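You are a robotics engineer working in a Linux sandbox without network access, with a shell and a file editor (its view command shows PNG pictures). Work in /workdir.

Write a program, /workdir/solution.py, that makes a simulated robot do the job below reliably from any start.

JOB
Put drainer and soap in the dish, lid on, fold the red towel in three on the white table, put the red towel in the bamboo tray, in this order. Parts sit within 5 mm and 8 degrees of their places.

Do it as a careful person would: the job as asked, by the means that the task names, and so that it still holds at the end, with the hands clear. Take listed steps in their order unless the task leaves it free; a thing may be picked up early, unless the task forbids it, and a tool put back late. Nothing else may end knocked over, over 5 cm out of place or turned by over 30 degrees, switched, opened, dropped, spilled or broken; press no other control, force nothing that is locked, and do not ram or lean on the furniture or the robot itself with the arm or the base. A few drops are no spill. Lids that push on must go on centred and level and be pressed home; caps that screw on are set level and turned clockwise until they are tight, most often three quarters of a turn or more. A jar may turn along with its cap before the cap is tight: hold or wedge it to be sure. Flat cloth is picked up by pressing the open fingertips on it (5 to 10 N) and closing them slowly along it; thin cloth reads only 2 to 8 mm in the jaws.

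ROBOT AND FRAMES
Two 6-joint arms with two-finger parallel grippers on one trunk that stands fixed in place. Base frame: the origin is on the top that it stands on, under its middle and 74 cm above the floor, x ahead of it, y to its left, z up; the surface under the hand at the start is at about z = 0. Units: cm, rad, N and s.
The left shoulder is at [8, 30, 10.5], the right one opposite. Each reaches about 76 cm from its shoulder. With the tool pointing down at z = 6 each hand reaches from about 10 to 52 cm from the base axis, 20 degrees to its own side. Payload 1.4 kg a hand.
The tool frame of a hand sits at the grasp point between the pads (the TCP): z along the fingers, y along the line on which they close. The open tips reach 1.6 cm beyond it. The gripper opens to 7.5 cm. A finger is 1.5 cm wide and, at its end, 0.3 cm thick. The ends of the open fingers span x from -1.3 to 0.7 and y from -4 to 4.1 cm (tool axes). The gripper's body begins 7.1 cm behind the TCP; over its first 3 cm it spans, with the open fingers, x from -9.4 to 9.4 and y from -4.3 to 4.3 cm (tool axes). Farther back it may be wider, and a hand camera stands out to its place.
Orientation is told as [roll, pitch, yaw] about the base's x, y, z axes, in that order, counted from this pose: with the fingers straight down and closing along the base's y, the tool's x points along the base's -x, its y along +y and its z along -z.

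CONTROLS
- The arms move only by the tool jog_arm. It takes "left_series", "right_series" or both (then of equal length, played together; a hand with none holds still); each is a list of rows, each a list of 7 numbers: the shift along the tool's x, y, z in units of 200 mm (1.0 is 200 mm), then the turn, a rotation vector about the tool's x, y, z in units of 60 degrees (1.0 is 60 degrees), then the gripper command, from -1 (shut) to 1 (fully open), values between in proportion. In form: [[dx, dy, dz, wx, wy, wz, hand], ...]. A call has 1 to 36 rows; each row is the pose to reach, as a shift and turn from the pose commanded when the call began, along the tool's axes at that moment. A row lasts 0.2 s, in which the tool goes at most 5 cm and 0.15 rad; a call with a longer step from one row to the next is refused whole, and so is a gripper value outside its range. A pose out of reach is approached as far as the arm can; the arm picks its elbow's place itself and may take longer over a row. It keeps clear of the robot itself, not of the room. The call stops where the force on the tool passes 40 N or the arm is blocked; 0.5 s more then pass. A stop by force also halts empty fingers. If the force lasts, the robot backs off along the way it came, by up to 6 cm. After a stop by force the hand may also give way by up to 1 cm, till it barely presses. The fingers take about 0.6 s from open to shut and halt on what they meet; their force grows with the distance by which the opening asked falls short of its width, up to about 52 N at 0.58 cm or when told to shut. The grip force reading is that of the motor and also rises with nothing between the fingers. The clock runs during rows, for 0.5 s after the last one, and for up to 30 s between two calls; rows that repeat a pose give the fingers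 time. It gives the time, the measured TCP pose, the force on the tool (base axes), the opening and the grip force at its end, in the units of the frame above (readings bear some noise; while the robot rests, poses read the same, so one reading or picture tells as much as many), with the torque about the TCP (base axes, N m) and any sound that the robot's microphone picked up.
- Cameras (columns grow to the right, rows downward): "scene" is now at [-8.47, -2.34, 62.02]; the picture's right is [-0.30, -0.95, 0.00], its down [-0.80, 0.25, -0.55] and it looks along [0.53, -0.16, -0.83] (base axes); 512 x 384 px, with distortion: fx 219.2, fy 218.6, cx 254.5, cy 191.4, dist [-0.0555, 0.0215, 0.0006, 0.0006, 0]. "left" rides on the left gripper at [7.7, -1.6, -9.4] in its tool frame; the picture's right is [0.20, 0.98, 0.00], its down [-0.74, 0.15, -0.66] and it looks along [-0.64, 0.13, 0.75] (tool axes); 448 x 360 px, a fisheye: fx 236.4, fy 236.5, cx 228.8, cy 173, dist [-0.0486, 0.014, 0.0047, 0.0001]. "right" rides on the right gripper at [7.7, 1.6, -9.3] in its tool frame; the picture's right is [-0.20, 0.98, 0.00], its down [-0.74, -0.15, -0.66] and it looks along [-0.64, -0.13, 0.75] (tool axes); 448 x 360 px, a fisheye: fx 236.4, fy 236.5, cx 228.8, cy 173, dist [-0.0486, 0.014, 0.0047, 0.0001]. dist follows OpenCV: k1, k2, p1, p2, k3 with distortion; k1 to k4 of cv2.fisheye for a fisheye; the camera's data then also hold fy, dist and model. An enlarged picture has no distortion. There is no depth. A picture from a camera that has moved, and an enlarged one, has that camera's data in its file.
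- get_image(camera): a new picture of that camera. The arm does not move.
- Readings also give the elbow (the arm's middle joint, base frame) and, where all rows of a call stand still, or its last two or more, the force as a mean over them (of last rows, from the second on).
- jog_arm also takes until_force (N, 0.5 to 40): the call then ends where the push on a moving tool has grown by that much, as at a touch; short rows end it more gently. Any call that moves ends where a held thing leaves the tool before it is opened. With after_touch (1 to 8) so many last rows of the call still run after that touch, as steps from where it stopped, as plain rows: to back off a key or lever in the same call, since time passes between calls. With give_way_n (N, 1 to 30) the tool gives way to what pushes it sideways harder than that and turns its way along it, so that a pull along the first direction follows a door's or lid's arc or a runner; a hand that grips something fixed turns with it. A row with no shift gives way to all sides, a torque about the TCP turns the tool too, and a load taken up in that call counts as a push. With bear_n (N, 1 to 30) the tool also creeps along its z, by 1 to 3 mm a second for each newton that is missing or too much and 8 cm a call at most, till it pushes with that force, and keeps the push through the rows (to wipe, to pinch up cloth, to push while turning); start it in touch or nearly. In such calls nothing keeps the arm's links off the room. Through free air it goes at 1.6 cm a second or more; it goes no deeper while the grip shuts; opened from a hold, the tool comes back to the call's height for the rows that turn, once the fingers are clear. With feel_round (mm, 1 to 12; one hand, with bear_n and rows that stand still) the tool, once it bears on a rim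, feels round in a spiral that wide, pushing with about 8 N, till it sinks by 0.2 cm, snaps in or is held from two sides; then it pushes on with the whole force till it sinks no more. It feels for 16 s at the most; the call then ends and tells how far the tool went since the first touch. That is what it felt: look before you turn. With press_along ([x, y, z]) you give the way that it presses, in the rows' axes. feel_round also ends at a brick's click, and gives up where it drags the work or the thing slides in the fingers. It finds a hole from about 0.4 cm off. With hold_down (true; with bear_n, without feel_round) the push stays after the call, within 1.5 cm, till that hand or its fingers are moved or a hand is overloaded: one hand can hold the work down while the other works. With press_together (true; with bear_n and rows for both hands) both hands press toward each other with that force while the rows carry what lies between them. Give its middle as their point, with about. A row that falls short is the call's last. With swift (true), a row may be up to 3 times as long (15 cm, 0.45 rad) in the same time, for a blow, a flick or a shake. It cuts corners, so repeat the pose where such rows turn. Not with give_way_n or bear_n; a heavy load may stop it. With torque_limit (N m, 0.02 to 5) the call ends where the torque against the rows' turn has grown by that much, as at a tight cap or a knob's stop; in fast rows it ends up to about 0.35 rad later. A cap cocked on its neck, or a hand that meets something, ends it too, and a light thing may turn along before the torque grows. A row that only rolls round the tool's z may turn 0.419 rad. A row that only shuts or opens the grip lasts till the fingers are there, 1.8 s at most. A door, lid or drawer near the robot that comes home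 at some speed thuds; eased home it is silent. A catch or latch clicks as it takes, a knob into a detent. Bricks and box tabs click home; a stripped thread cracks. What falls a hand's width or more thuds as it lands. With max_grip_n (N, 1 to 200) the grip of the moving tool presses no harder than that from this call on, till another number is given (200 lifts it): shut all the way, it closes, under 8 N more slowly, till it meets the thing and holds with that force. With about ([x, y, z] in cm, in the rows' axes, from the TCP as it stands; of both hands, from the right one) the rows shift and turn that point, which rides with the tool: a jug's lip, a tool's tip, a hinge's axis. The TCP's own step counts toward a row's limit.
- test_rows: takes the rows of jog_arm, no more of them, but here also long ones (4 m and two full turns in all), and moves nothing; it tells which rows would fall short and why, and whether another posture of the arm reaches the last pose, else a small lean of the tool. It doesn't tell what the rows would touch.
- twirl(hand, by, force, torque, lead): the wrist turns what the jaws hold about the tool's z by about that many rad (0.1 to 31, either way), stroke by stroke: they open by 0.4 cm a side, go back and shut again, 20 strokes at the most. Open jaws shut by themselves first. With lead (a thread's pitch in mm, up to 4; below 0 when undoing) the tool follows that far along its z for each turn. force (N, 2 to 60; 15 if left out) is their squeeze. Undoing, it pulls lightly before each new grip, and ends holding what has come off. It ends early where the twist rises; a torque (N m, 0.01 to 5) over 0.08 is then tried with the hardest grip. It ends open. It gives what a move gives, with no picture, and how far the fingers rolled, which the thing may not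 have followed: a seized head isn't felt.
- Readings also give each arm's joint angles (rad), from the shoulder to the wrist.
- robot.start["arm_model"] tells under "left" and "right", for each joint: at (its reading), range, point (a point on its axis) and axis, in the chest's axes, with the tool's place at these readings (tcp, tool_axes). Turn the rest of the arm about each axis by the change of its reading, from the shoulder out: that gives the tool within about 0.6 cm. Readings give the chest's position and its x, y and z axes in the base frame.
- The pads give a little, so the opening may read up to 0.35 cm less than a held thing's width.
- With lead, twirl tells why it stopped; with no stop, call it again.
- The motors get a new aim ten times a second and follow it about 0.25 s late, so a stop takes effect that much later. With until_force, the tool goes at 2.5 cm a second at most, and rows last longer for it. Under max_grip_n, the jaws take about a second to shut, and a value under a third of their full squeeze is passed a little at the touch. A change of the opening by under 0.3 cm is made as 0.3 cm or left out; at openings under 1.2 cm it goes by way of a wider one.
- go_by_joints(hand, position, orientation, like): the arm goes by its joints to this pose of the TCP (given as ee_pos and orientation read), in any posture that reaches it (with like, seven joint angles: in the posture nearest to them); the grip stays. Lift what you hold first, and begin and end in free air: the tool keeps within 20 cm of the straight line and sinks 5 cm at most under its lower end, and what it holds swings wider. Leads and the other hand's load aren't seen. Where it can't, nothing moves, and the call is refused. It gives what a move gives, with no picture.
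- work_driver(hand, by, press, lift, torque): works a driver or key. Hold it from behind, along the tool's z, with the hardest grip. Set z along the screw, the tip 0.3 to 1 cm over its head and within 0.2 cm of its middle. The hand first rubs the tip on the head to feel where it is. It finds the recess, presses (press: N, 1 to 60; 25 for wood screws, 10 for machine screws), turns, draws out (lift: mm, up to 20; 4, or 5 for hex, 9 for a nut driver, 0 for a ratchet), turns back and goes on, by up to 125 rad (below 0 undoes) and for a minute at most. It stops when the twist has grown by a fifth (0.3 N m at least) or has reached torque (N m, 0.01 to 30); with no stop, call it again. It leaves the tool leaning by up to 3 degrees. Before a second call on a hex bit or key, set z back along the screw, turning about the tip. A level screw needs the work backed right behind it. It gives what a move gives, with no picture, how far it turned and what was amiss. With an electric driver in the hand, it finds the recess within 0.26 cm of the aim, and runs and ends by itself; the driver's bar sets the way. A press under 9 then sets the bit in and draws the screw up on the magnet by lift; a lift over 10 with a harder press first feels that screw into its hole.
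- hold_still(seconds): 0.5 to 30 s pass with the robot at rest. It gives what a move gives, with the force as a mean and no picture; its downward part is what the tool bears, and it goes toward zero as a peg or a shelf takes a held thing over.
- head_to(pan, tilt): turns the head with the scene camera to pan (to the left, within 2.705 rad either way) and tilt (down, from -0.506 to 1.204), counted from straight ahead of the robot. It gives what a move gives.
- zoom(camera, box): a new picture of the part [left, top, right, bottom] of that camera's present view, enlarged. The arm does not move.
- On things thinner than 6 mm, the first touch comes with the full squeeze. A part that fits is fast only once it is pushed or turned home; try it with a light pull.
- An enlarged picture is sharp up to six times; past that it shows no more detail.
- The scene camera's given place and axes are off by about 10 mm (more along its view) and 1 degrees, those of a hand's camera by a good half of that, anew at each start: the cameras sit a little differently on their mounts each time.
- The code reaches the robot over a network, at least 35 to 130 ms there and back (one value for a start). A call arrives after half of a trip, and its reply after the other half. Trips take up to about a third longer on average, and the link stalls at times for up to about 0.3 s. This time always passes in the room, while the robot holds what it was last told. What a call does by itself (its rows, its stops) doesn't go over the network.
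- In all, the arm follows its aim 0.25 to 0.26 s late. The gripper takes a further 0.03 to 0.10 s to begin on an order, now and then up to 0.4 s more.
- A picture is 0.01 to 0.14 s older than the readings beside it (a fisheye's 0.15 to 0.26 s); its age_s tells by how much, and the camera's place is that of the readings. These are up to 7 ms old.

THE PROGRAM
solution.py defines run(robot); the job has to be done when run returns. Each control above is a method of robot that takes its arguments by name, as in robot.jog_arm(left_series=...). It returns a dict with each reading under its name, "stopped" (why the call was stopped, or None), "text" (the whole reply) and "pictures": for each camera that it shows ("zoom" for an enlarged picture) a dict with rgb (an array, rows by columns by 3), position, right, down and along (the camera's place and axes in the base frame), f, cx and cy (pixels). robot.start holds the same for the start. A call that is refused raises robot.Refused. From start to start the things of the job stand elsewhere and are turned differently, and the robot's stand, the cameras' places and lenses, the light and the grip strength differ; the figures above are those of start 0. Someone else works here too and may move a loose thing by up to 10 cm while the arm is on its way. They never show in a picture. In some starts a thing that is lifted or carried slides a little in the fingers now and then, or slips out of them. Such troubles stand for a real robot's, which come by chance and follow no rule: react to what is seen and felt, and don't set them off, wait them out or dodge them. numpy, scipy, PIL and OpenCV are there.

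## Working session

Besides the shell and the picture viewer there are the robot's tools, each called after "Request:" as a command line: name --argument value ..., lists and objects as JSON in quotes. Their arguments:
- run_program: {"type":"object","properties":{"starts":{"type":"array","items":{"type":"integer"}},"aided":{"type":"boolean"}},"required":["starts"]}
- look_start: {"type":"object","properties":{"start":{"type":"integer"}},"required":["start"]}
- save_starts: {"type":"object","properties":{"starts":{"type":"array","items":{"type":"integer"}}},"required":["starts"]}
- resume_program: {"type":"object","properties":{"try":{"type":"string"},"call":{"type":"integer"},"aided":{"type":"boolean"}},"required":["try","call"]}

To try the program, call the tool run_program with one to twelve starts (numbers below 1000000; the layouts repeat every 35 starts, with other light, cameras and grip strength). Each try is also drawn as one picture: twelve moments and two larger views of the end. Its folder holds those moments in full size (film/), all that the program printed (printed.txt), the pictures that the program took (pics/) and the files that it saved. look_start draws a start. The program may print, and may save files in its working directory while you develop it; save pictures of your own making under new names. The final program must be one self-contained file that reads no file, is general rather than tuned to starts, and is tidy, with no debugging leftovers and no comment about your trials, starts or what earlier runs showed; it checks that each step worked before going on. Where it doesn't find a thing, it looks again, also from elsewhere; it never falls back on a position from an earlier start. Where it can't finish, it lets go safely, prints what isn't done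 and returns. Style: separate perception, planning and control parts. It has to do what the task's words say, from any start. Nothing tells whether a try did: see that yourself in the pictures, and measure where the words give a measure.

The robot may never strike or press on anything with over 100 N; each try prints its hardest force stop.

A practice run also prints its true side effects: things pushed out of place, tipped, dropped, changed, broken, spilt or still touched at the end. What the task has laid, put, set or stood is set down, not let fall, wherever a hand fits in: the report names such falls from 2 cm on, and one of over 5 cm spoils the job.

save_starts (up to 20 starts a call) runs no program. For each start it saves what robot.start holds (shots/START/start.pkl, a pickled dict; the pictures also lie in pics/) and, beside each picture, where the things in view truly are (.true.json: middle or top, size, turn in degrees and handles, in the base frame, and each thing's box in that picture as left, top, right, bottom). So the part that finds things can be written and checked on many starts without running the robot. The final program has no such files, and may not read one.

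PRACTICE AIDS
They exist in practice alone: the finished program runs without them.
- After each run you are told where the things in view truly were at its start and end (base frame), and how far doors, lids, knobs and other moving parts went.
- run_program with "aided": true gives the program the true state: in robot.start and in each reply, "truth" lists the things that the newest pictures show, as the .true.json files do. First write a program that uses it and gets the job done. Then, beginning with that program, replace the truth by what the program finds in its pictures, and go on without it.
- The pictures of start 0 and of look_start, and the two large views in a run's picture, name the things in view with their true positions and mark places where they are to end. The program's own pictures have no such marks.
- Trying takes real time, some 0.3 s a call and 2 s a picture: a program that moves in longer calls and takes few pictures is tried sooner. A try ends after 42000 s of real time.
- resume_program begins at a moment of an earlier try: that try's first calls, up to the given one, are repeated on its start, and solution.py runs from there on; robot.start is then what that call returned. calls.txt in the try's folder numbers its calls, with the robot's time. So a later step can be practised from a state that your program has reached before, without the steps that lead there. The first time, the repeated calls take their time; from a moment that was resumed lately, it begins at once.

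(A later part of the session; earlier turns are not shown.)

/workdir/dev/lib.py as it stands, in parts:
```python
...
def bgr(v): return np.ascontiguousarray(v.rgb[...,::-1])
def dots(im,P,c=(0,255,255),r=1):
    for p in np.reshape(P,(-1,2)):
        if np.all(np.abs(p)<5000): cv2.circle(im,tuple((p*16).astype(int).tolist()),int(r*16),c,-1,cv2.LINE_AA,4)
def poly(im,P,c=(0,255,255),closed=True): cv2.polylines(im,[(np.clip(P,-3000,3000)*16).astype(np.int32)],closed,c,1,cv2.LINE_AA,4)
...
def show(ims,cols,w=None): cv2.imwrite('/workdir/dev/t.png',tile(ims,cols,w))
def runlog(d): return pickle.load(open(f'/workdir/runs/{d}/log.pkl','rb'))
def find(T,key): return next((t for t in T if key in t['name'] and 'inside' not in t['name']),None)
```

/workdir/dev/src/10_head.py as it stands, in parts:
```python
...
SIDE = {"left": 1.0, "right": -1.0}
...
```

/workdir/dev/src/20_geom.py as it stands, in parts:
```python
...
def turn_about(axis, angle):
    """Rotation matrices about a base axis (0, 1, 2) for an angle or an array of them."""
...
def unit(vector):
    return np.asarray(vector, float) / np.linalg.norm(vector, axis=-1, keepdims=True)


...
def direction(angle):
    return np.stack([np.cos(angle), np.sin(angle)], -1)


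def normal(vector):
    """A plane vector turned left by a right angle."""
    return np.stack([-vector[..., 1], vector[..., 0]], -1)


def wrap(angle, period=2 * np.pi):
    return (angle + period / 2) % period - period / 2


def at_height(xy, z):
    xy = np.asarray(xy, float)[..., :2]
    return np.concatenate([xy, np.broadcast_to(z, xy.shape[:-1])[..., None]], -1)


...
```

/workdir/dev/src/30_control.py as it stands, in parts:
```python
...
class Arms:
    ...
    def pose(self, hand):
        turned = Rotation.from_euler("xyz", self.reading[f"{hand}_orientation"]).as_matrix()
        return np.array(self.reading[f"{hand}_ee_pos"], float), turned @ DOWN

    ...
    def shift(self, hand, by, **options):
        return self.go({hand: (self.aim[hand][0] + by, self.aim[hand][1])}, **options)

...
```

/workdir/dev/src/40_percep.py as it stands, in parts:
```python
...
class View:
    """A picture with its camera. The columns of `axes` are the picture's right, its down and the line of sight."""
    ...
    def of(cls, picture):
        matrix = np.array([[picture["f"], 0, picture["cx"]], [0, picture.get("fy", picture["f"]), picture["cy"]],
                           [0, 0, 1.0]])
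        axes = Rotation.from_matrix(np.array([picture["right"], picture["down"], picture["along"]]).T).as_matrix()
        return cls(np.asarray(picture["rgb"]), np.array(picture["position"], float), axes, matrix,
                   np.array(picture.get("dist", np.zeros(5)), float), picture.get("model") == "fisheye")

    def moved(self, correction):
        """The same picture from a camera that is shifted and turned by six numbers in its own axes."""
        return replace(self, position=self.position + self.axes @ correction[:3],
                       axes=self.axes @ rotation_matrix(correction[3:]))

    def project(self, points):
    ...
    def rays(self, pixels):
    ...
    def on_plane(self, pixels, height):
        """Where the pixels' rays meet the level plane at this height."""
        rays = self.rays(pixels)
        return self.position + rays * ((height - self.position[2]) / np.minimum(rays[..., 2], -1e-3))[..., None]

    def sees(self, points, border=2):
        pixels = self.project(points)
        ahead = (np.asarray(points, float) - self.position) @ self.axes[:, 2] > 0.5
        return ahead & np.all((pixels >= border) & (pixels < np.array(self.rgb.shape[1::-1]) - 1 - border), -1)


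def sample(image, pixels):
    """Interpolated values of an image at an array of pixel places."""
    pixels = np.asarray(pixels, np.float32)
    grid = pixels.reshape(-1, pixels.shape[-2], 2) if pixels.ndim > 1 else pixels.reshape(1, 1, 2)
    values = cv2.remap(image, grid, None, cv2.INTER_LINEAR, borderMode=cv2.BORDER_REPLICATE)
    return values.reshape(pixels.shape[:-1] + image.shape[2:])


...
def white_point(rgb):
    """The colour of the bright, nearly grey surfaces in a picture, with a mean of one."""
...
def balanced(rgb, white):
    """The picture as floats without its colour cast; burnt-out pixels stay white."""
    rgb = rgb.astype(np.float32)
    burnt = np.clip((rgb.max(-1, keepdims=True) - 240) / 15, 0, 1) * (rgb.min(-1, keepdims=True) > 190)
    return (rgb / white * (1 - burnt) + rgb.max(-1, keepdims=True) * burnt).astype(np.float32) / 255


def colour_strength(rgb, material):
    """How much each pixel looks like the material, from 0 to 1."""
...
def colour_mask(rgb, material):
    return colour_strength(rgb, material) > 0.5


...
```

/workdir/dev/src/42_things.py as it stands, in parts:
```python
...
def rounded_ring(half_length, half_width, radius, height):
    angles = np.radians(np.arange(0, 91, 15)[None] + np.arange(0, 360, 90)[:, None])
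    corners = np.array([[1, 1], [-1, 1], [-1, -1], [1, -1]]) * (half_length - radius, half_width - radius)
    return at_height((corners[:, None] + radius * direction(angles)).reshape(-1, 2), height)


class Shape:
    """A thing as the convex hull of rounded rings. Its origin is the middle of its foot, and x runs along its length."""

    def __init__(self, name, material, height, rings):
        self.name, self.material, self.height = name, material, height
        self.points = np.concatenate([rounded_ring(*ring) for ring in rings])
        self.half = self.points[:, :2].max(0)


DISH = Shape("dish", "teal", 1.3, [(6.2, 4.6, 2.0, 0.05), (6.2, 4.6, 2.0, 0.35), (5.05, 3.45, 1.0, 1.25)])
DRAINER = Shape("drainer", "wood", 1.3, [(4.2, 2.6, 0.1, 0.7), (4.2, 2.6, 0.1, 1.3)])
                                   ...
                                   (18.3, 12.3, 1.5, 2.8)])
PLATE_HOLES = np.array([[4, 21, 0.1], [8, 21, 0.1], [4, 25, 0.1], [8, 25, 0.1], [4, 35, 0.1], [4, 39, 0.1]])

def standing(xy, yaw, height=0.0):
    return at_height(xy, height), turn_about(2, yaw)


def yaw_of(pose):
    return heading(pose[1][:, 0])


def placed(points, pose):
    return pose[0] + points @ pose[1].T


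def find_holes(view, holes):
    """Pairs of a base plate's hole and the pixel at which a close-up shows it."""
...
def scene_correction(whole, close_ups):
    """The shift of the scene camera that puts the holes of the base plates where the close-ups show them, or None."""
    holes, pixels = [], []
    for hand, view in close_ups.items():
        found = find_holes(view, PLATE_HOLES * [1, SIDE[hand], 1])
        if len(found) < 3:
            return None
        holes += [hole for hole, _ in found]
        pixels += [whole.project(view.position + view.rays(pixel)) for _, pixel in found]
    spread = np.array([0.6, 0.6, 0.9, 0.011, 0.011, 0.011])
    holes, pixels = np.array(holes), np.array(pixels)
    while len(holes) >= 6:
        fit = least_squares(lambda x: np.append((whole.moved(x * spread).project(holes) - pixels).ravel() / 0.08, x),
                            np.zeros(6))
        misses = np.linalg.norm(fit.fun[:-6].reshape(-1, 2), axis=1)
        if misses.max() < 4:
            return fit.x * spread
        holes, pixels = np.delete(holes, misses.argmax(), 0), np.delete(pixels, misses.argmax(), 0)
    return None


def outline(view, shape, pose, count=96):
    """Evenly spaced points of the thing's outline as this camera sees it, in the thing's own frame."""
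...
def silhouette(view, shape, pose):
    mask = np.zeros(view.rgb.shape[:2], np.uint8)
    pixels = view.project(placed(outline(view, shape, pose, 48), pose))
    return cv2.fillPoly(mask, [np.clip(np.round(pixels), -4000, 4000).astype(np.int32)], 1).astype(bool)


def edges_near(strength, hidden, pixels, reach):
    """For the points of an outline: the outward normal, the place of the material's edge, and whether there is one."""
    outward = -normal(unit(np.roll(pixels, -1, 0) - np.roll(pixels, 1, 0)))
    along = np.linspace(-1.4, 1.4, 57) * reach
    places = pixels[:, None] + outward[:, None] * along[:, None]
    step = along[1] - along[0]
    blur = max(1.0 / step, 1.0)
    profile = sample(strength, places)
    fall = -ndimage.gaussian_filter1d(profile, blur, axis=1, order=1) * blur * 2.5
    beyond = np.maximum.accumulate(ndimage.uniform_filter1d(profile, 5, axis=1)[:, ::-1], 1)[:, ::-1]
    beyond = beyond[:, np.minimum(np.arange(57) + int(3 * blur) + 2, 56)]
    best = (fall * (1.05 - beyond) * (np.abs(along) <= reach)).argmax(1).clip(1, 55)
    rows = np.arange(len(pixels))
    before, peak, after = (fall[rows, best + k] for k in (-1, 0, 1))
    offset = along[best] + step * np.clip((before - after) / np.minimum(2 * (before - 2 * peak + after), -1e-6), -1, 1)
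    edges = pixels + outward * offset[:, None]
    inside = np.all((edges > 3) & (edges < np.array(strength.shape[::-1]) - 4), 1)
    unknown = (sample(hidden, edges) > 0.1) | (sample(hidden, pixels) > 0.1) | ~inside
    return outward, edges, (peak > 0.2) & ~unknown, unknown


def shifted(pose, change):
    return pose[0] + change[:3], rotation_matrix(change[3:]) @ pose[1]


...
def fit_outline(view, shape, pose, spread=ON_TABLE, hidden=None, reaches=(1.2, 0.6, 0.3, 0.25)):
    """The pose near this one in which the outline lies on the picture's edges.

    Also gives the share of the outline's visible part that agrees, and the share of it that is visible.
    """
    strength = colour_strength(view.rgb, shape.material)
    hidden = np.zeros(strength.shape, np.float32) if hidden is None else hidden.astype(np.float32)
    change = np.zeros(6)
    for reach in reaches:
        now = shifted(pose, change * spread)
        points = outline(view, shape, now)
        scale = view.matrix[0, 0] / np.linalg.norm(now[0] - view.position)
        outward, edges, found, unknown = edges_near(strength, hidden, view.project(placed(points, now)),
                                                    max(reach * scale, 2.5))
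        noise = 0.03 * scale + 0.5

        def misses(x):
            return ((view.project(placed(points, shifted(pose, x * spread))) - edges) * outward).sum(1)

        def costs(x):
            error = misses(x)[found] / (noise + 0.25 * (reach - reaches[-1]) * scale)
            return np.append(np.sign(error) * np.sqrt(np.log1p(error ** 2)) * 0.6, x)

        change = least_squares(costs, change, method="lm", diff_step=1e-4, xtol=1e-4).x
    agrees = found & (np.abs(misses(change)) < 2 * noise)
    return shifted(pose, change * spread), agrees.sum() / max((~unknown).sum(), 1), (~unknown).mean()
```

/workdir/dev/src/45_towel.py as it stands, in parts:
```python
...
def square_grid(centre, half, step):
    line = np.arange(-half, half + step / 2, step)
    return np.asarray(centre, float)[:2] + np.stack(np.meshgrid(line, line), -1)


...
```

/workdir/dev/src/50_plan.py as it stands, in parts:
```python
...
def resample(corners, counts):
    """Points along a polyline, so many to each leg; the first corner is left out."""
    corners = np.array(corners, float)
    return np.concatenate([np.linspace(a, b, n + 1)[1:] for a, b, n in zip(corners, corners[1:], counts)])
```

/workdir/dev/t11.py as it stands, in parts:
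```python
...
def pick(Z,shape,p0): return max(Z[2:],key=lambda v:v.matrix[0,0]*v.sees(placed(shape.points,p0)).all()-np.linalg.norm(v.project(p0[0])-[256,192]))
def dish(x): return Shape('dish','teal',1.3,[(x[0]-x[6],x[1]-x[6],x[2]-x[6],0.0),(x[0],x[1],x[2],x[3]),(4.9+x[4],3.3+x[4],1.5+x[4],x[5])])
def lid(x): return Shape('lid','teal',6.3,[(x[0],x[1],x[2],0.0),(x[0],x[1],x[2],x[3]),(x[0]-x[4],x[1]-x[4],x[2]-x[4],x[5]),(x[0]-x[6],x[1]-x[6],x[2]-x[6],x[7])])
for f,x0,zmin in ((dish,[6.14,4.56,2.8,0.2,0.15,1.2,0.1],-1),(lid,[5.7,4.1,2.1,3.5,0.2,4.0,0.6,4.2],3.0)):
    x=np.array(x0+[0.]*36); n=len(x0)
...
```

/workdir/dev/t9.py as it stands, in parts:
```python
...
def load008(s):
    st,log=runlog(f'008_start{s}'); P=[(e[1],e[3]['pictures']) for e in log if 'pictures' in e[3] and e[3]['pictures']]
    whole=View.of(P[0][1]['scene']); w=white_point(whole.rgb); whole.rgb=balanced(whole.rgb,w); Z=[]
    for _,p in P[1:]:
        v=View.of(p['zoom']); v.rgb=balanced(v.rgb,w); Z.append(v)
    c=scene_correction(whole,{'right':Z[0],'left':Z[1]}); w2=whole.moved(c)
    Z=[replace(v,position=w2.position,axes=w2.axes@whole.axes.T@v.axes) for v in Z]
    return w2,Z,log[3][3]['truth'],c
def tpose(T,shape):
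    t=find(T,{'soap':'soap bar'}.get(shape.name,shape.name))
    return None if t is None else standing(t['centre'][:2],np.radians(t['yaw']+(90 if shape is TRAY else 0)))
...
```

View /workdir/dev/t.png

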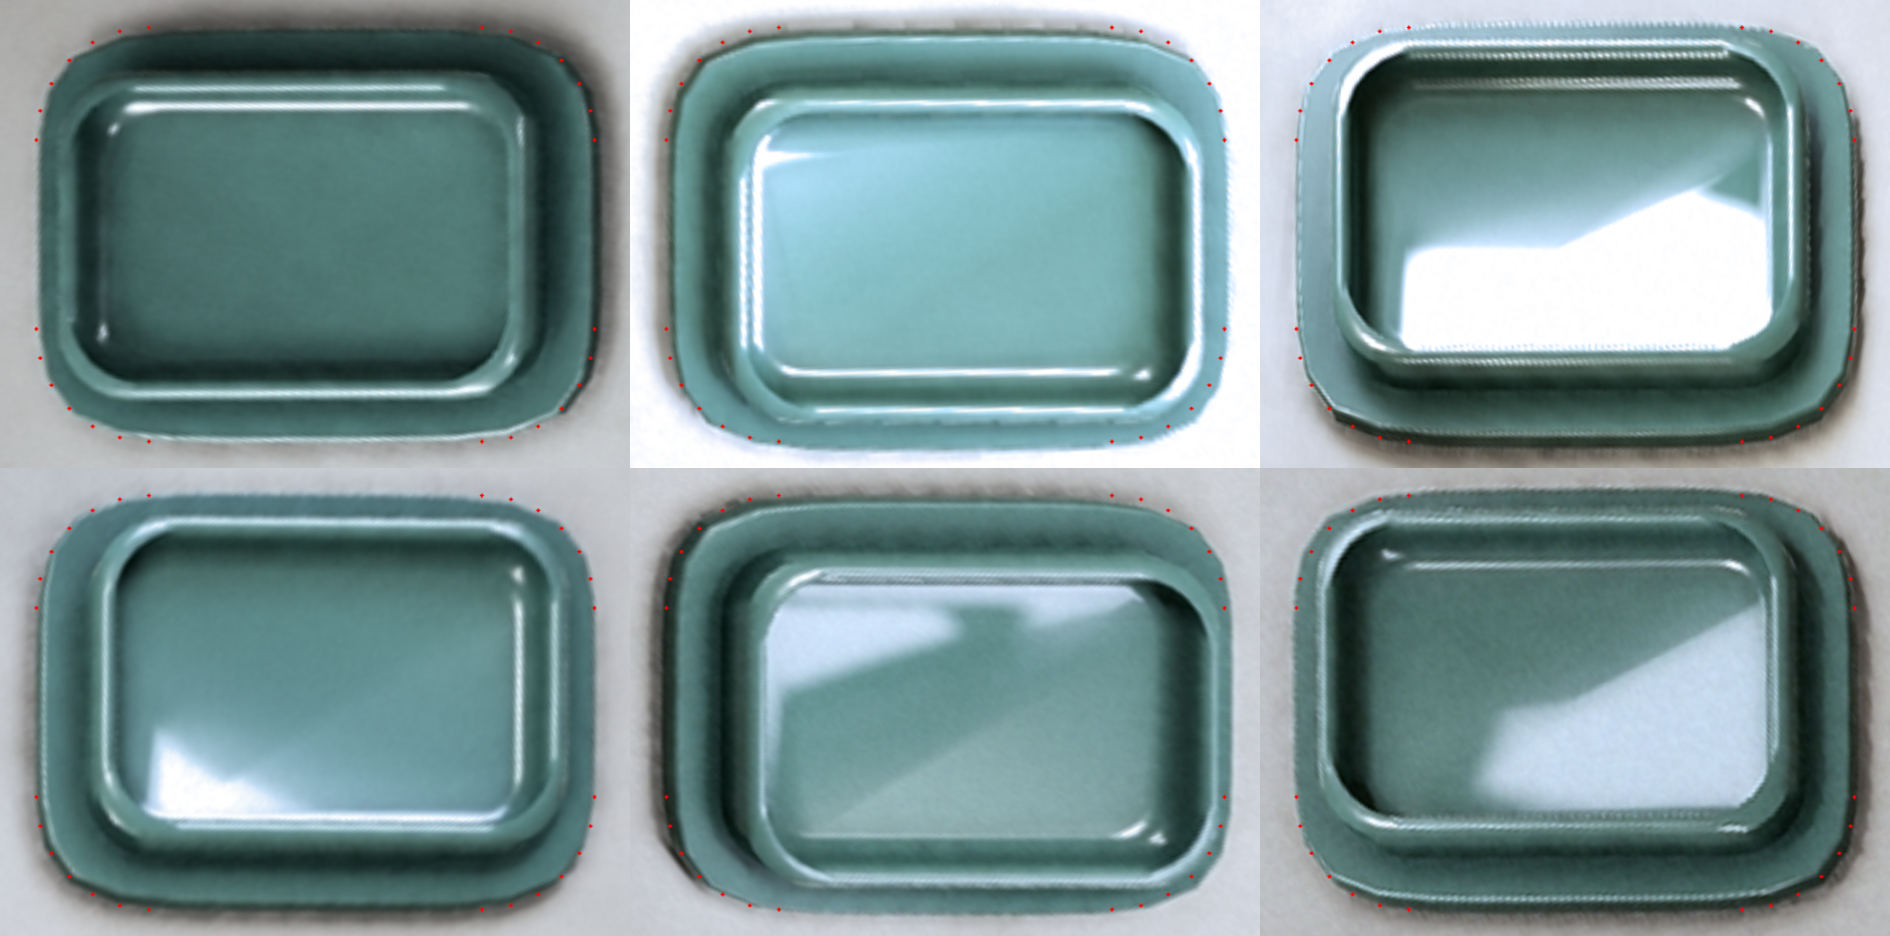

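```bash
cd /workdir && cat > dev/t10.py <<'E'
exec(open('/workdir/dev/t9.py').read().split("if __name__")[0])
for s in (7,0,1,10):
    st,log=runlog(f'008_start{s}'); P=[e[3]['pictures'] for e in log if e[3].get('pictures')]
    whole=View.of(P[0]['scene']); w=white_point(whole.rgb); H=[];X=[]
    for i,h in ((1,'right'),(2,'left')):
        v=View.of(P[i]['zoom']); v.rgb=balanced(v.rgb,w); print(v.position-whole.position,end=' ')
        for a,b in find_holes(v,PLATE_HOLES*[1,SIDE[h],1]): H.append(a); X.append(whole.project(v.position+v.rays(b)))
    spread=np.array([0.6,0.6,0.9,0.011,0.011,0.011])
    f=least_squares(lambda x: np.append((whole.moved(x*spread).project(H)-X).ravel()/0.08,x),np.zeros(6)); print(f.x,f.cost,f.message); print(f.fun[:-6].reshape(-1,2).T)
E
python3 dev/t10.py
```

```text
[0. 0. 0.] [0.01 0.   0.  ] [-1.29  1.17 -0.87  0.47  0.03 -1.25] 86.35039762845311 `ftol` termination condition is satisfied.
[[-1.63  1.33 -1.57  1.83 -0.21 -0.05 -0.63  1.21 -0.22  0.9  -0.56 -0.37]
 [-5.11 -4.82 -2.34 -2.39  3.41  5.72  3.75  3.61  1.86  1.67 -1.96 -3.41]]
[0. 0. 0.] [0. 0. 0.] [-0.3  -0.63 -1.27  0.73  0.7   1.36] 3.921394429675561 `ftol` termination condition is satisfied.
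[[ 0.01  0.11 -0.58 -0.12  0.09  0.3   0.19  0.04  0.46  0.04 -0.83  0.29]
 [-0.2  -0.18  0.1  -0.71  0.25  0.61 -0.29  0.1  -0.1  -0.1   0.5  -0.03]]
[0. 0. 0.] [0. 0. 0.] [ 2.41  0.5  -1.7  -0.29 -0.31 -0.72] 5.450731045344597 `ftol` termination condition is satisfied.
[[-0.18  0.02 -0.02  0.59 -0.09 -0.27  0.25  0.09  0.29 -0.23 -0.36]
 [-0.03 -0.47  0.12  0.02  0.04  0.24  0.09 -0.04  0.01 -0.23  0.26]]
[0. 0. 0.] [0. 0. 0.] [-2.07  1.05 -2.32  0.01  0.06  0.42] 6.90075202016666 `ftol` termination condition is satisfied.
[[-0.26  0.19 -0.43  0.5   0.22 -0.21 -0.32 -0.21  0.15  0.06  0.01  0.25]
 [ 0.29 -0.36  0.1  -0.89  0.26  0.47  0.33 -0.38  0.17 -0.48  0.1   0.37]]
```

```bash
cd /workdir && cat > dev/t10.py <<'E'
exec(open('/workdir/dev/t9.py').read().split("if __name__")[0])
for s in (7,):
    st,log=runlog(f'008_start{s}'); P=[e[3]['pictures'] for e in log if e[3].get('pictures')]
    whole=View.of(P[0]['scene']); w=white_point(whole.rgb); H=[];X=[]; print(whole.matrix,whole.distortion,whole.axes,whole.position); ims=[bgr(whole)]
    for i,h in ((1,'right'),(2,'left')):
        v=View.of(P[i]['zoom']); im=bgr(v); v.rgb=balanced(v.rgb,w); print({k:x for k,x in P[i]['zoom'].items() if k!='rgb'})
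        for a,b in find_holes(v,PLATE_HOLES*[1,SIDE[h],1]): print(a,v.on_plane(np.array(b),0.1)-a); dots(im,np.array(b),(0,0,255),2)
        ims.append(im)
    show(ims,3,512)
E
python3 dev/t10.py
```

```text
[[243.5   0.  254.5]
 [  0.  242.7 191.4]
 [  0.    0.    1. ]] [-0.06  0.02  0.    0.    0.  ] [[-0.   -0.84  0.54]
 [-1.    0.   -0.  ]
 [-0.   -0.54 -0.84]] [-8.24 -0.   61.9 ]
{'position': array([-8.24, -0.  , 61.9 ]), 'right': array([-0., -1.,  0.]), 'down': array([-0.84,  0.  , -0.54]), 'along': array([ 0.54, -0.  , -0.84]), 'f': 1240.3, 'cx': -369.2, 'cy': -253.2, 'age_s': 0.097}
[  4.  -21.    0.1] [ 0.25 -0.28 -0.  ]
[  8.  -21.    0.1] [ 0.21 -0.26  0.  ]
[  4.  -25.    0.1] [ 0.25 -0.24 -0.  ]
[  8.  -25.    0.1] [ 0.2  -0.21  0.  ]
[  4.  -35.    0.1] [ 0.23 -0.11  0.  ]
[  4.  -39.    0.1] [ 0.22 -0.06  0.  ]
{'position': array([-8.23, -0.  , 61.9 ]), 'right': array([-0., -1.,  0.]), 'down': array([-0.84,  0.  , -0.54]), 'along': array([ 0.54, -0.  , -0.84]), 'f': 1236.2, 'cx': 879.6, 'cy': -252.8, 'age_s': 0.097}
[ 4.  21.   0.1] [ 0.3  -0.51  0.  ]
[ 8.  21.   0.1] [ 0.28 -0.52  0.  ]
[ 4.  25.   0.1] [ 0.31 -0.51 -0.  ]
[ 8.  25.   0.1] [ 0.28 -0.54  0.  ]
[ 4.  35.   0.1] [ 0.32 -0.52  0.  ]
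[ 4.  39.   0.1] [ 0.32 -0.51  0.  ]
```

View /workdir/dev/t.png

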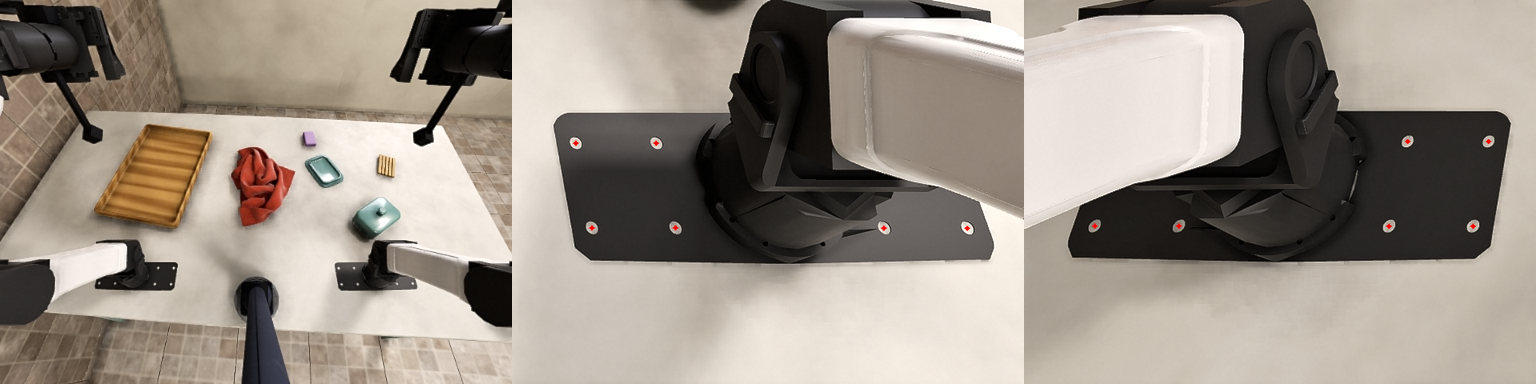

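```bash
cd /workdir && python3 - <<'E'
p='/workdir/dev/src/42_things.py'; s=open(p).read()
s=s.replace("pixels += [whole.project(view.position + view.rays(pixel)) for _, pixel in found]","pixels += [whole.project(view.on_plane(pixel, 0.0)) for _, pixel in found]")
s=s.replace('''class Shape:
    """A thing as the convex hull of rounded rings. Its origin is the middle of its foot, and x runs along its length."""

    def __init__(self, name, material, height, rings):
        self.name, self.material, self.height = name, material, height
        self.points = np.concatenate([rounded_ring(*ring) for ring in rings])
        self.half = self.points[:, :2].max(0)
''','''def bulged_ring(half_length, half_width, power, height):
    rays = direction(np.radians(np.arange(0, 360, 7.5)))
    return at_height(rays / np.linalg.norm(rays, power, axis=1, keepdims=True) * (half_length, half_width), height)


class Shape:
    """A thing as the convex hull of some rings. Its origin is the middle of its foot, and x runs along its length.

    Below `mirrors` its sides show the table rather than their own colour.
    """

    def __init__(self, name, material, height, rings, mirrors=-1.0):
        self.name, self.material, self.height, self.mirrors = name, material, height, mirrors
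        self.points = np.concatenate(rings)
        self.half = self.points[:, :2].max(0)
''')
a=s.index('DISH = Shape'); b=s.index('PLATE_HOLES')
s=s[:a]+'''DISH = Shape("dish", "teal", 1.3, [bulged_ring(6.1, 4.5, 5.0, 0.1), bulged_ring(6.2, 4.6, 5.0, 0.35),
                                   rounded_ring(5.05, 3.45, 1.65, 1.2)])
DRAINER = Shape("drainer", "wood", 1.3, [rounded_ring(4.2, 2.6, 0.1, height) for height in (0.7, 1.3)])
SOAP = Shape("soap", "purple", 1.9, [rounded_ring(3.1 - inset, 2.0 - inset, 0.6 - inset, height)
                                     for inset, height in ((0.3, 0.08), (0, 0.55), (0, 1.35), (0.3, 1.82))])
LID = Shape("lid", "teal", 6.3, [rounded_ring(5.67 - inset, 4.07 - inset, 2.1 - inset, height)
                                 for inset, height in ((0, 0), (0, 3.6), (0.13, 4.0), (0.6, 4.2))], mirrors=3.0)
TRAY = Shape("tray", "wood", 2.8, [rounded_ring(18.5 - inset, 12.5 - inset, 1.6 - inset, height)
                                   for inset, height in ((0.2, 0), (0, 0.4), (0, 2.6), (0.2, 2.8))])
'''+s[b:]
s=s.replace('''        noise = 0.03 * scale + 0.5
''','''        unknown |= points[:, 2] < shape.mirrors
        found, noise = found & ~unknown, 0.03 * scale + 0.5
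''').replace("return outward, edges, (peak > 0.2) & ~unknown, unknown","return outward, edges, peak > 0.2, unknown")
open(p,'w').write(s)
p='/workdir/dev/t11.py'; s=open(p).read()
s=s.replace("[(x[0]-x[6],x[1]-x[6],x[2]-x[6],0.0),(x[0],x[1],x[2],x[3]),(4.9+x[4],3.3+x[4],1.5+x[4],x[5])]","[bulged_ring(x[0]-x[6],x[1]-x[6],x[2]*4,0.1),bulged_ring(x[0],x[1],x[2]*4,x[3]),rounded_ring(4.9+x[4],3.3+x[4],1.5+x[4],x[5])]").replace("((dish,[6.14,4.56,2.8,0.2,0.15,1.2,0.1],-1),(lid,[5.7,4.1,2.1,3.5,0.2,4.0,0.6,4.2],3.0))","((dish,[6.2,4.6,1.25,0.35,0.15,1.2,0.1],-1),)")
open(p,'w').write(s)
E
python3 dev/t11.py; python3 dev/t9.py
```

```text
[6.2  4.59 1.22 0.3  0.15 1.2  0.03] 0.020532322111908887
[[ 0.12 -0.02  0.18  0.11  0.15  0.1   0.05 -0.08  0.17  0.14 -0.2   0.11]
 [-0.08 -0.01 -0.11 -0.1  -0.07 -0.13 -0.06 -0.03 -0.11 -0.04  0.07 -0.08]
 [ 0.04 -0.03  0.07 -0.   -0.02 -0.07  0.05  0.    0.01 -0.09  0.04 -0.03]]
0 [6, 6] | dis 0.07 -0.04 0.4 1.00 | dra -0.19 0.22 -0.9 0.52 | soa -0.10 -0.02 -0.8 0.86 | lid 0.01 -0.01 0.2 1.00 | tra -0.12 0.05 -0.5 0.94
1 [6, 5] | dis -0.08 0.01 -0.1 1.00 | dra -0.23 0.04 -0.2 0.94 | soa -0.32 -0.01 -0.4 1.00 | lid -0.02 -0.07 0.1 0.96
2 [6, 5] | dis 0.10 -0.08 -0.1 0.94 | dra -0.00 0.04 0.1 0.95 | soa 0.27 -0.09 -0.6 0.90 | lid 0.06 -0.08 -0.5 0.98
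3 [6, 6] | dis 0.05 -0.08 -0.1 1.00 | dra -0.12 0.07 0.1 0.92 | soa 0.09 -0.05 -0.7 1.00 | lid 0.05 -0.02 0.2 0.98 | tra 0.06 0.13 -0.4 0.98
4 [6, 6] | dis 0.10 -0.04 -0.2 1.00 | dra -0.10 0.08 -0.1 0.65 | soa 0.02 -0.00 0.5 1.00 | lid -0.02 -0.05 0.2 0.98 | tra -0.04 0.08 -0.4 0.91
5 [6, 6] | dis 0.05 -0.10 -0.4 1.00 | dra 0.13 -0.14 -0.1 0.83 | soa 0.20 -0.12 -1.2 0.88 | lid 0.25 -0.10 0.0 0.98 | tra 0.04 0.36 -0.1 0.81
6 [6, 6] | dis 0.00 -0.02 0.4 1.00 | dra -0.22 0.12 -0.5 0.96 | soa -0.33 -0.01 0.0 1.00 | lid -0.05 -0.07 -0.3 1.00 | tra -0.06 0.06 -0.3 0.69
7 [6, 6] | dis -0.16 -0.00 0.0 1.00 | dra -0.27 0.23 0.3 0.82 | soa -0.29 0.06 0.3 1.00 | lid -0.06 0.09 -0.0 1.00 | tra -0.02 0.06 -0.2 0.72
8 [6, 6] | dis 0.10 -0.07 0.5 1.00 | dra -0.05 0.09 -0.1 0.91 | soa 0.08 -0.01 0.1 0.71 | lid -0.08 -0.02 0.4 1.00 | tra -0.06 0.11 -0.1 0.97
9 [6, 6] | dis 0.08 -0.02 -0.6 1.00 | dra -0.08 0.07 -0.5 0.92 | soa 0.07 -0.05 0.4 1.00 | lid -0.03 -0.01 -0.3 1.00 | tra -0.05 0.13 0.5 0.95
10 [6, 6] | dis -0.27 0.12 0.2 1.00 | dra -0.41 0.22 0.0 0.74 | soa -0.28 -0.07 0.2 1.00 | lid -0.07 0.03 0.0 1.00 | tra -0.30 -0.10 0.2 0.72
11 [6, 6] | dis 0.06 -0.05 -0.3 1.00 | dra -0.07 0.14 -0.1 0.71 | soa 0.01 -0.01 0.1 1.00 | lid 0.01 0.04 -0.2 1.00 | tra 0.03 0.07 0.1 0.99
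dish [ 0.01 -0.03 -0.03] [0.11 0.06 0.34]
drainer [-0.13  0.1  -0.16] [0.13 0.1  0.32]
soap [-0.05 -0.03 -0.18] [0.2  0.04 0.52]
lid [ 0.   -0.02 -0.02] [0.09 0.05 0.24]
tray [-0.05  0.1  -0.11] [0.1  0.11 0.28]
```

```bash
cd /workdir && sed -i 's/bulged_ring(6.1, 4.5, 5.0, 0.1), bulged_ring(6.2, 4.6, 5.0, 0.35)/bulged_ring(6.17, 4.56, 4.9, 0.1), bulged_ring(6.2, 4.59, 4.9, 0.3)/; s/for height in (0.7, 1.3)\])/for height in (0.55, 1.3)])/' dev/src/42_things.py && cat > dev/t10.py <<'E'
exec(open('/workdir/dev/t9.py').read().split("if __name__")[0])
ims=[]
for s in range(12):
    whole,Z,T,c=load008(s); hsv=cv2.cvtColor(cv2.GaussianBlur(whole.rgb,(0,0),1),cv2.COLOR_RGB2HSV)
    im=cv2.applyColorMap((np.clip(hsv[...,1]/0.4,0,1)*255).astype(np.uint8),cv2.COLORMAP_JET); im[hsv[...,2]<0.25]//=4
    t=find(T,'table'); p=standing(t['top'][:2],np.radians(t['yaw'])); P=placed(np.array([[69,35,0],[-69,35,0],[-69,-35,0],[69,-35,0],[69,35,0]]),p); poly(im,whole.project(resample(P,[20]*4)),(255,255,255)); ims.append(im)
show(ims,4,450)
E
python3 dev/t10.py
```

```text
(no output)
```

View /workdir/dev/t.png

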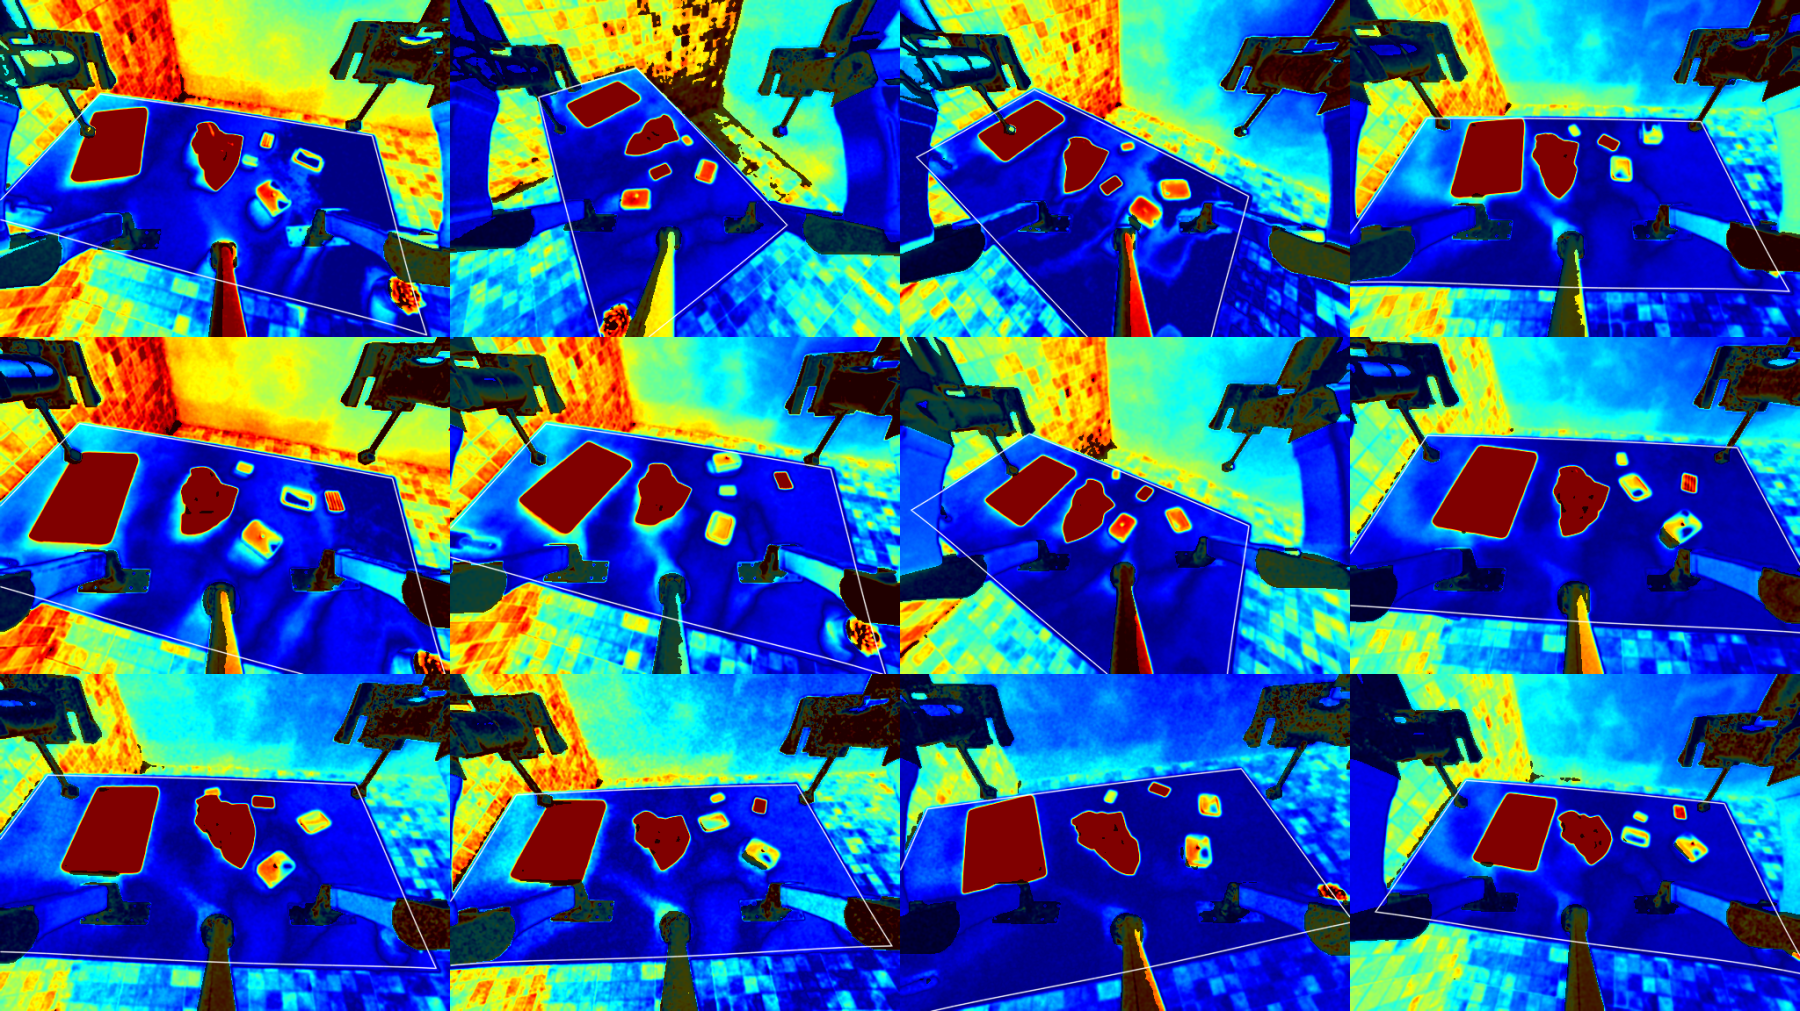

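```bash
cd /workdir && python3 - <<'E'
p='/workdir/dev/src/42_things.py'; s=open(p).read()
s+='''

def search_outline(view, shape, pose, reach, turns=(0.0,), hidden=None):
    """The pose, slid sideways by up to `reach` and turned, whose outline best parts the material from what is round it."""
    strength = colour_strength(view.rgb, shape.material)
    known = np.ones_like(strength) if hidden is None else 1 - hidden.astype(np.float32)
    band = 0.09 * shape.half[0] + 0.1
    slides = at_height(square_grid((0, 0), reach, band * 0.8).reshape(-1, 2), 0.0)
    best = (-np.inf, pose)
    for turn in turns:
        turned = (pose[0], turn_about(2, turn) @ pose[1])
        points = outline(view, shape, turned, 40)
        pixels = view.project(placed(points, turned))
        outward = -normal(unit(np.roll(pixels, -1, 0) - np.roll(pixels, 1, 0))) * band * scale_at(view, pose[0])
        keep = points[:, 2] >= shape.mirrors
        pixels = view.project(placed(points[keep], turned) + slides[:, None])
        inner, outer = pixels - outward[keep], pixels + outward[keep]
        weight = sample(known, inner) * sample(known, outer)
        scores = ((sample(strength, inner) - sample(strength, outer)) * weight).sum(1) / (weight.sum(1) + 5)
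        if scores.max() > best[0]:
            best = (scores.max(), (pose[0] + slides[scores.argmax()], turned[1]))
    return best[1], best[0]


def find_table(view):
    """The pose of the table top: the rectangle that is brighter than its surroundings all along its edge."""
    length, width = (2 * TABLE_HALF).astype(int)
    white = np.log(view.rgb.min(-1) + 0.05)
    known = (view.rgb.max(-1) > 0.15) & ~colour_mask(view.rgb, "red") & ~colour_mask(view.rgb, "teal")
    best = (-np.inf, None)
    for yaw in np.radians(np.arange(0, 180, 1.0)):
        grid = placed(at_height(square_grid((0, 0), 120, 1.0), 0.0), standing((25, 10), yaw))
        pixels = view.project(grid)
        values, seen = sample(white, pixels), sample(known.astype(np.float32), pixels) * view.sees(grid)
        score = 0.0
        for axis, span, gap in ((0, length, width), (1, width, length)):
            rise = np.clip(np.roll(values, -1, axis) - np.roll(values, 1, axis), -0.25, 0.25)
            rise *= np.roll(seen, -1, axis) * np.roll(seen, 1, axis)
            rise = ndimage.uniform_filter1d(rise, span, 1 - axis, mode="constant") * span
            score += ndimage.shift(rise, np.eye(2)[axis] * gap / 2, order=0)
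            score -= ndimage.shift(rise, -np.eye(2)[axis] * gap / 2, order=0)
        if score.max() > best[0]:
            best = (score.max(), standing(grid.reshape(-1, 3)[score.argmax()], yaw))
    return best[1]


def table_margin(table, points):
    """How far inside the table's edge the points are."""
    local = (np.asarray(points, float)[..., :2] - table[0][:2]) @ table[1][:2, :2]
    return (TABLE_HALF - np.abs(local)).min(-1)


def patches(view, table, material, size, height, without=None):
    """The places on the table where most of a material lies within about `size`, the best first."""
    grid = at_height(square_grid((35, 10), 85, 0.5), height)
    strength = colour_strength(view.rgb, material) * (1 if without is None else ~without)
    amount = sample(strength.astype(np.float32), view.project(grid)) * view.sees(grid) * (table_margin(table, grid) > -1)
    amount = cv2.GaussianBlur(amount, (0, 0), size)
    peaks = (amount == ndimage.maximum_filter(amount, int(3 * size) | 1)) & (amount > 0.1)
    return grid[peaks][np.argsort(-amount[peaks])][:, :2]
'''
s=s.replace('''def shifted(pose''','''def scale_at(view, point):
    """Pixels to a centimetre."""
    return np.linalg.norm(view.project(point + 0.1 * view.axes[:, 0]) - view.project(point)) * 10


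def shifted(pose''').replace("scale = view.matrix[0, 0] / np.linalg.norm(now[0] - view.position)","scale = scale_at(view, now[0])")
s=s.replace("PLATE_HOLES =","TABLE_HALF = np.array([69.0, 35.0])\nPLATE_HOLES =")
open(p,'w').write(s)
E
cat > dev/t10.py <<'E'
exec(open('/workdir/dev/t9.py').read().split("if __name__")[0])
import time
for s in range(12):
    whole,Z,T,c=load008(s); t0=time.time(); tb=find_table(whole); t=find(T,'table'); t1=time.time()
    line=f"{s} {t1-t0:.1f}s {tb[0][:2]-t['top'][:2]} {np.degrees(yaw_of(tb))-t['yaw']:.0f}"
    def pick(Z,shape,p0): return max(Z[2:],key=lambda v:v.matrix[0,0]*v.sees(placed(shape.points,p0)).all()-np.linalg.norm(v.project(p0[0])-[256,192]))
    w=patches(whole,tb,'wood',16,1.0); p,sc=search_outline(whole,TRAY,standing(w[0],0),5,np.radians(np.arange(0,180,5))); p,ag,vis=fit_outline(whole,TRAY,p,reaches=(2,1,0.6)); p0=tpose(T,TRAY)
    if p0: line+=f' tray {len(w)} {(p[0]-p0[0])[:2]} {np.degrees(wrap(yaw_of(p)-yaw_of(p0),np.pi)):.1f} {ag:.2f}'
    wo=ndimage.binary_dilation(silhouette(whole,TRAY,p),iterations=3)
    for sh in (DISH,LID,DRAINER,SOAP):
        C=patches(whole,tb,sh.material,5,1.0,wo); p0=tpose(T,sh); line+=f' |{sh.name[:3]}'
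        for xy in C[:3]:
            v=pick(Z,DISH,standing(xy,0)); p,sc=search_outline(v,sh,standing(xy,0),3.5,np.radians(np.arange(0,180,10))); p,ag,vis=fit_outline(v,sh,p); line+=f' {"*" if np.linalg.norm(p[0]-p0[0])<0.6 else ""}{sc:.2f}/{ag:.2f}'
    print(line,f'{time.time()-t1:.1f}s')
E
python3 dev/t10.py
```

```text
0 2.0s [-0.25 -0.36] 0 tray 1 [-0.11  0.2 ] -0.5 0.95 |dis 0.76/0.60 0.00/0.00 *0.71/1.00 |lid *0.55/1.00 0.00/0.00 0.63/0.62 |dra |soa *0.83/0.86 0.00/0.00 0.6s
1 1.9s [-0.87 -0.31] 1 |dis 0.88/0.65 *0.89/1.00 0.00/0.00 |lid *0.80/0.96 0.83/0.64 0.00/0.00 |dra *0.89/0.93 |soa *0.89/1.00 0.00/0.00 0.6s
2 1.9s [0.85 0.56] 0 |dis *0.88/0.99 0.83/0.64 |lid 0.79/0.85 *0.76/0.98 |dra *0.89/0.95 |soa *0.88/0.90 0.13/0.00 0.6s
3 2.0s [0.13 0.3 ] 0 tray 1 [0.07 0.26] -0.3 1.00 |dis *0.82/1.00 0.57/0.26 |lid 0.76/0.83 *0.48/0.98 |dra *0.80/0.91 0.00/0.00 |soa *0.89/1.00 0.21/0.00 0.6s
4 2.0s [ 1.6  -0.41] 0 tray 1 [-0.02  0.18] -0.4 0.95 |dis 0.79/0.65 *0.85/1.00 |lid *0.77/1.00 0.71/0.80 |dra *0.63/0.55 0.34/0.54 0.20/0.50 |soa *0.88/1.00 0.00/0.00 0.7s
5 2.0s [ 1.42 -1.62] 0 tray 1 [0.1  0.42] 0.0 0.95 |dis 0.67/0.46 *0.89/1.00 |lid *0.67/0.98 0.79/0.62 |dra *0.75/0.80 0.01/0.00 |soa *0.89/0.91 0.00/0.00 0.6s
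6 2.0s [-0.03 -0.71] 1 tray 1 [0.05 0.22] -0.2 0.99 |dis 0.83/0.44 *0.89/1.00 |lid *0.79/1.00 0.79/0.85 |dra *0.87/0.91 |soa *0.89/1.00 0.10/0.00 0.00/0.00 0.6s
7 2.0s [-0.03 -0.1 ] 0 tray 1 [0.02 0.14] -0.2 1.00 |dis *0.89/1.00 0.68/0.40 |lid 0.78/0.87 *0.67/1.00 |dra *0.70/0.74 |soa *0.89/1.00 0.00/0.00 0.6s
8 2.0s [-0.   -0.64] 0 tray 2 [-0.07  0.2 ] -0.2 0.96 |dis *0.89/1.00 0.86/0.31 |lid 0.78/0.86 *0.79/1.00 |dra *0.85/0.90 |soa *0.67/0.71 0.00/0.00 0.6s
9 2.0s [-0.13  0.01] 0 tray 1 [-0.14  0.23] 0.4 0.97 |dis 0.82/0.49 *0.87/1.00 |lid *0.79/1.00 0.77/0.84 |dra *0.76/0.90 |soa *0.88/1.00 0.00/0.00 0.6s
10 2.0s [ 0.25 -0.07] 0 tray 1 [-0.24  0.09] 0.5 0.76 |dis *0.88/1.00 0.78/0.40 0.01/0.00 |lid 0.76/0.82 *0.72/1.00 0.00/0.00 |dra *0.86/0.49 |soa *0.89/1.00 0.6s
11 2.0s [ 1.5  -0.46] 0 tray 1 [0.06 0.23] 0.3 1.00 |dis 0.69/0.46 *0.88/1.00 |lid *0.62/1.00 0.77/0.89 |dra *0.63/0.70 |soa *0.89/1.00 0.22/0.59 0.6s
```

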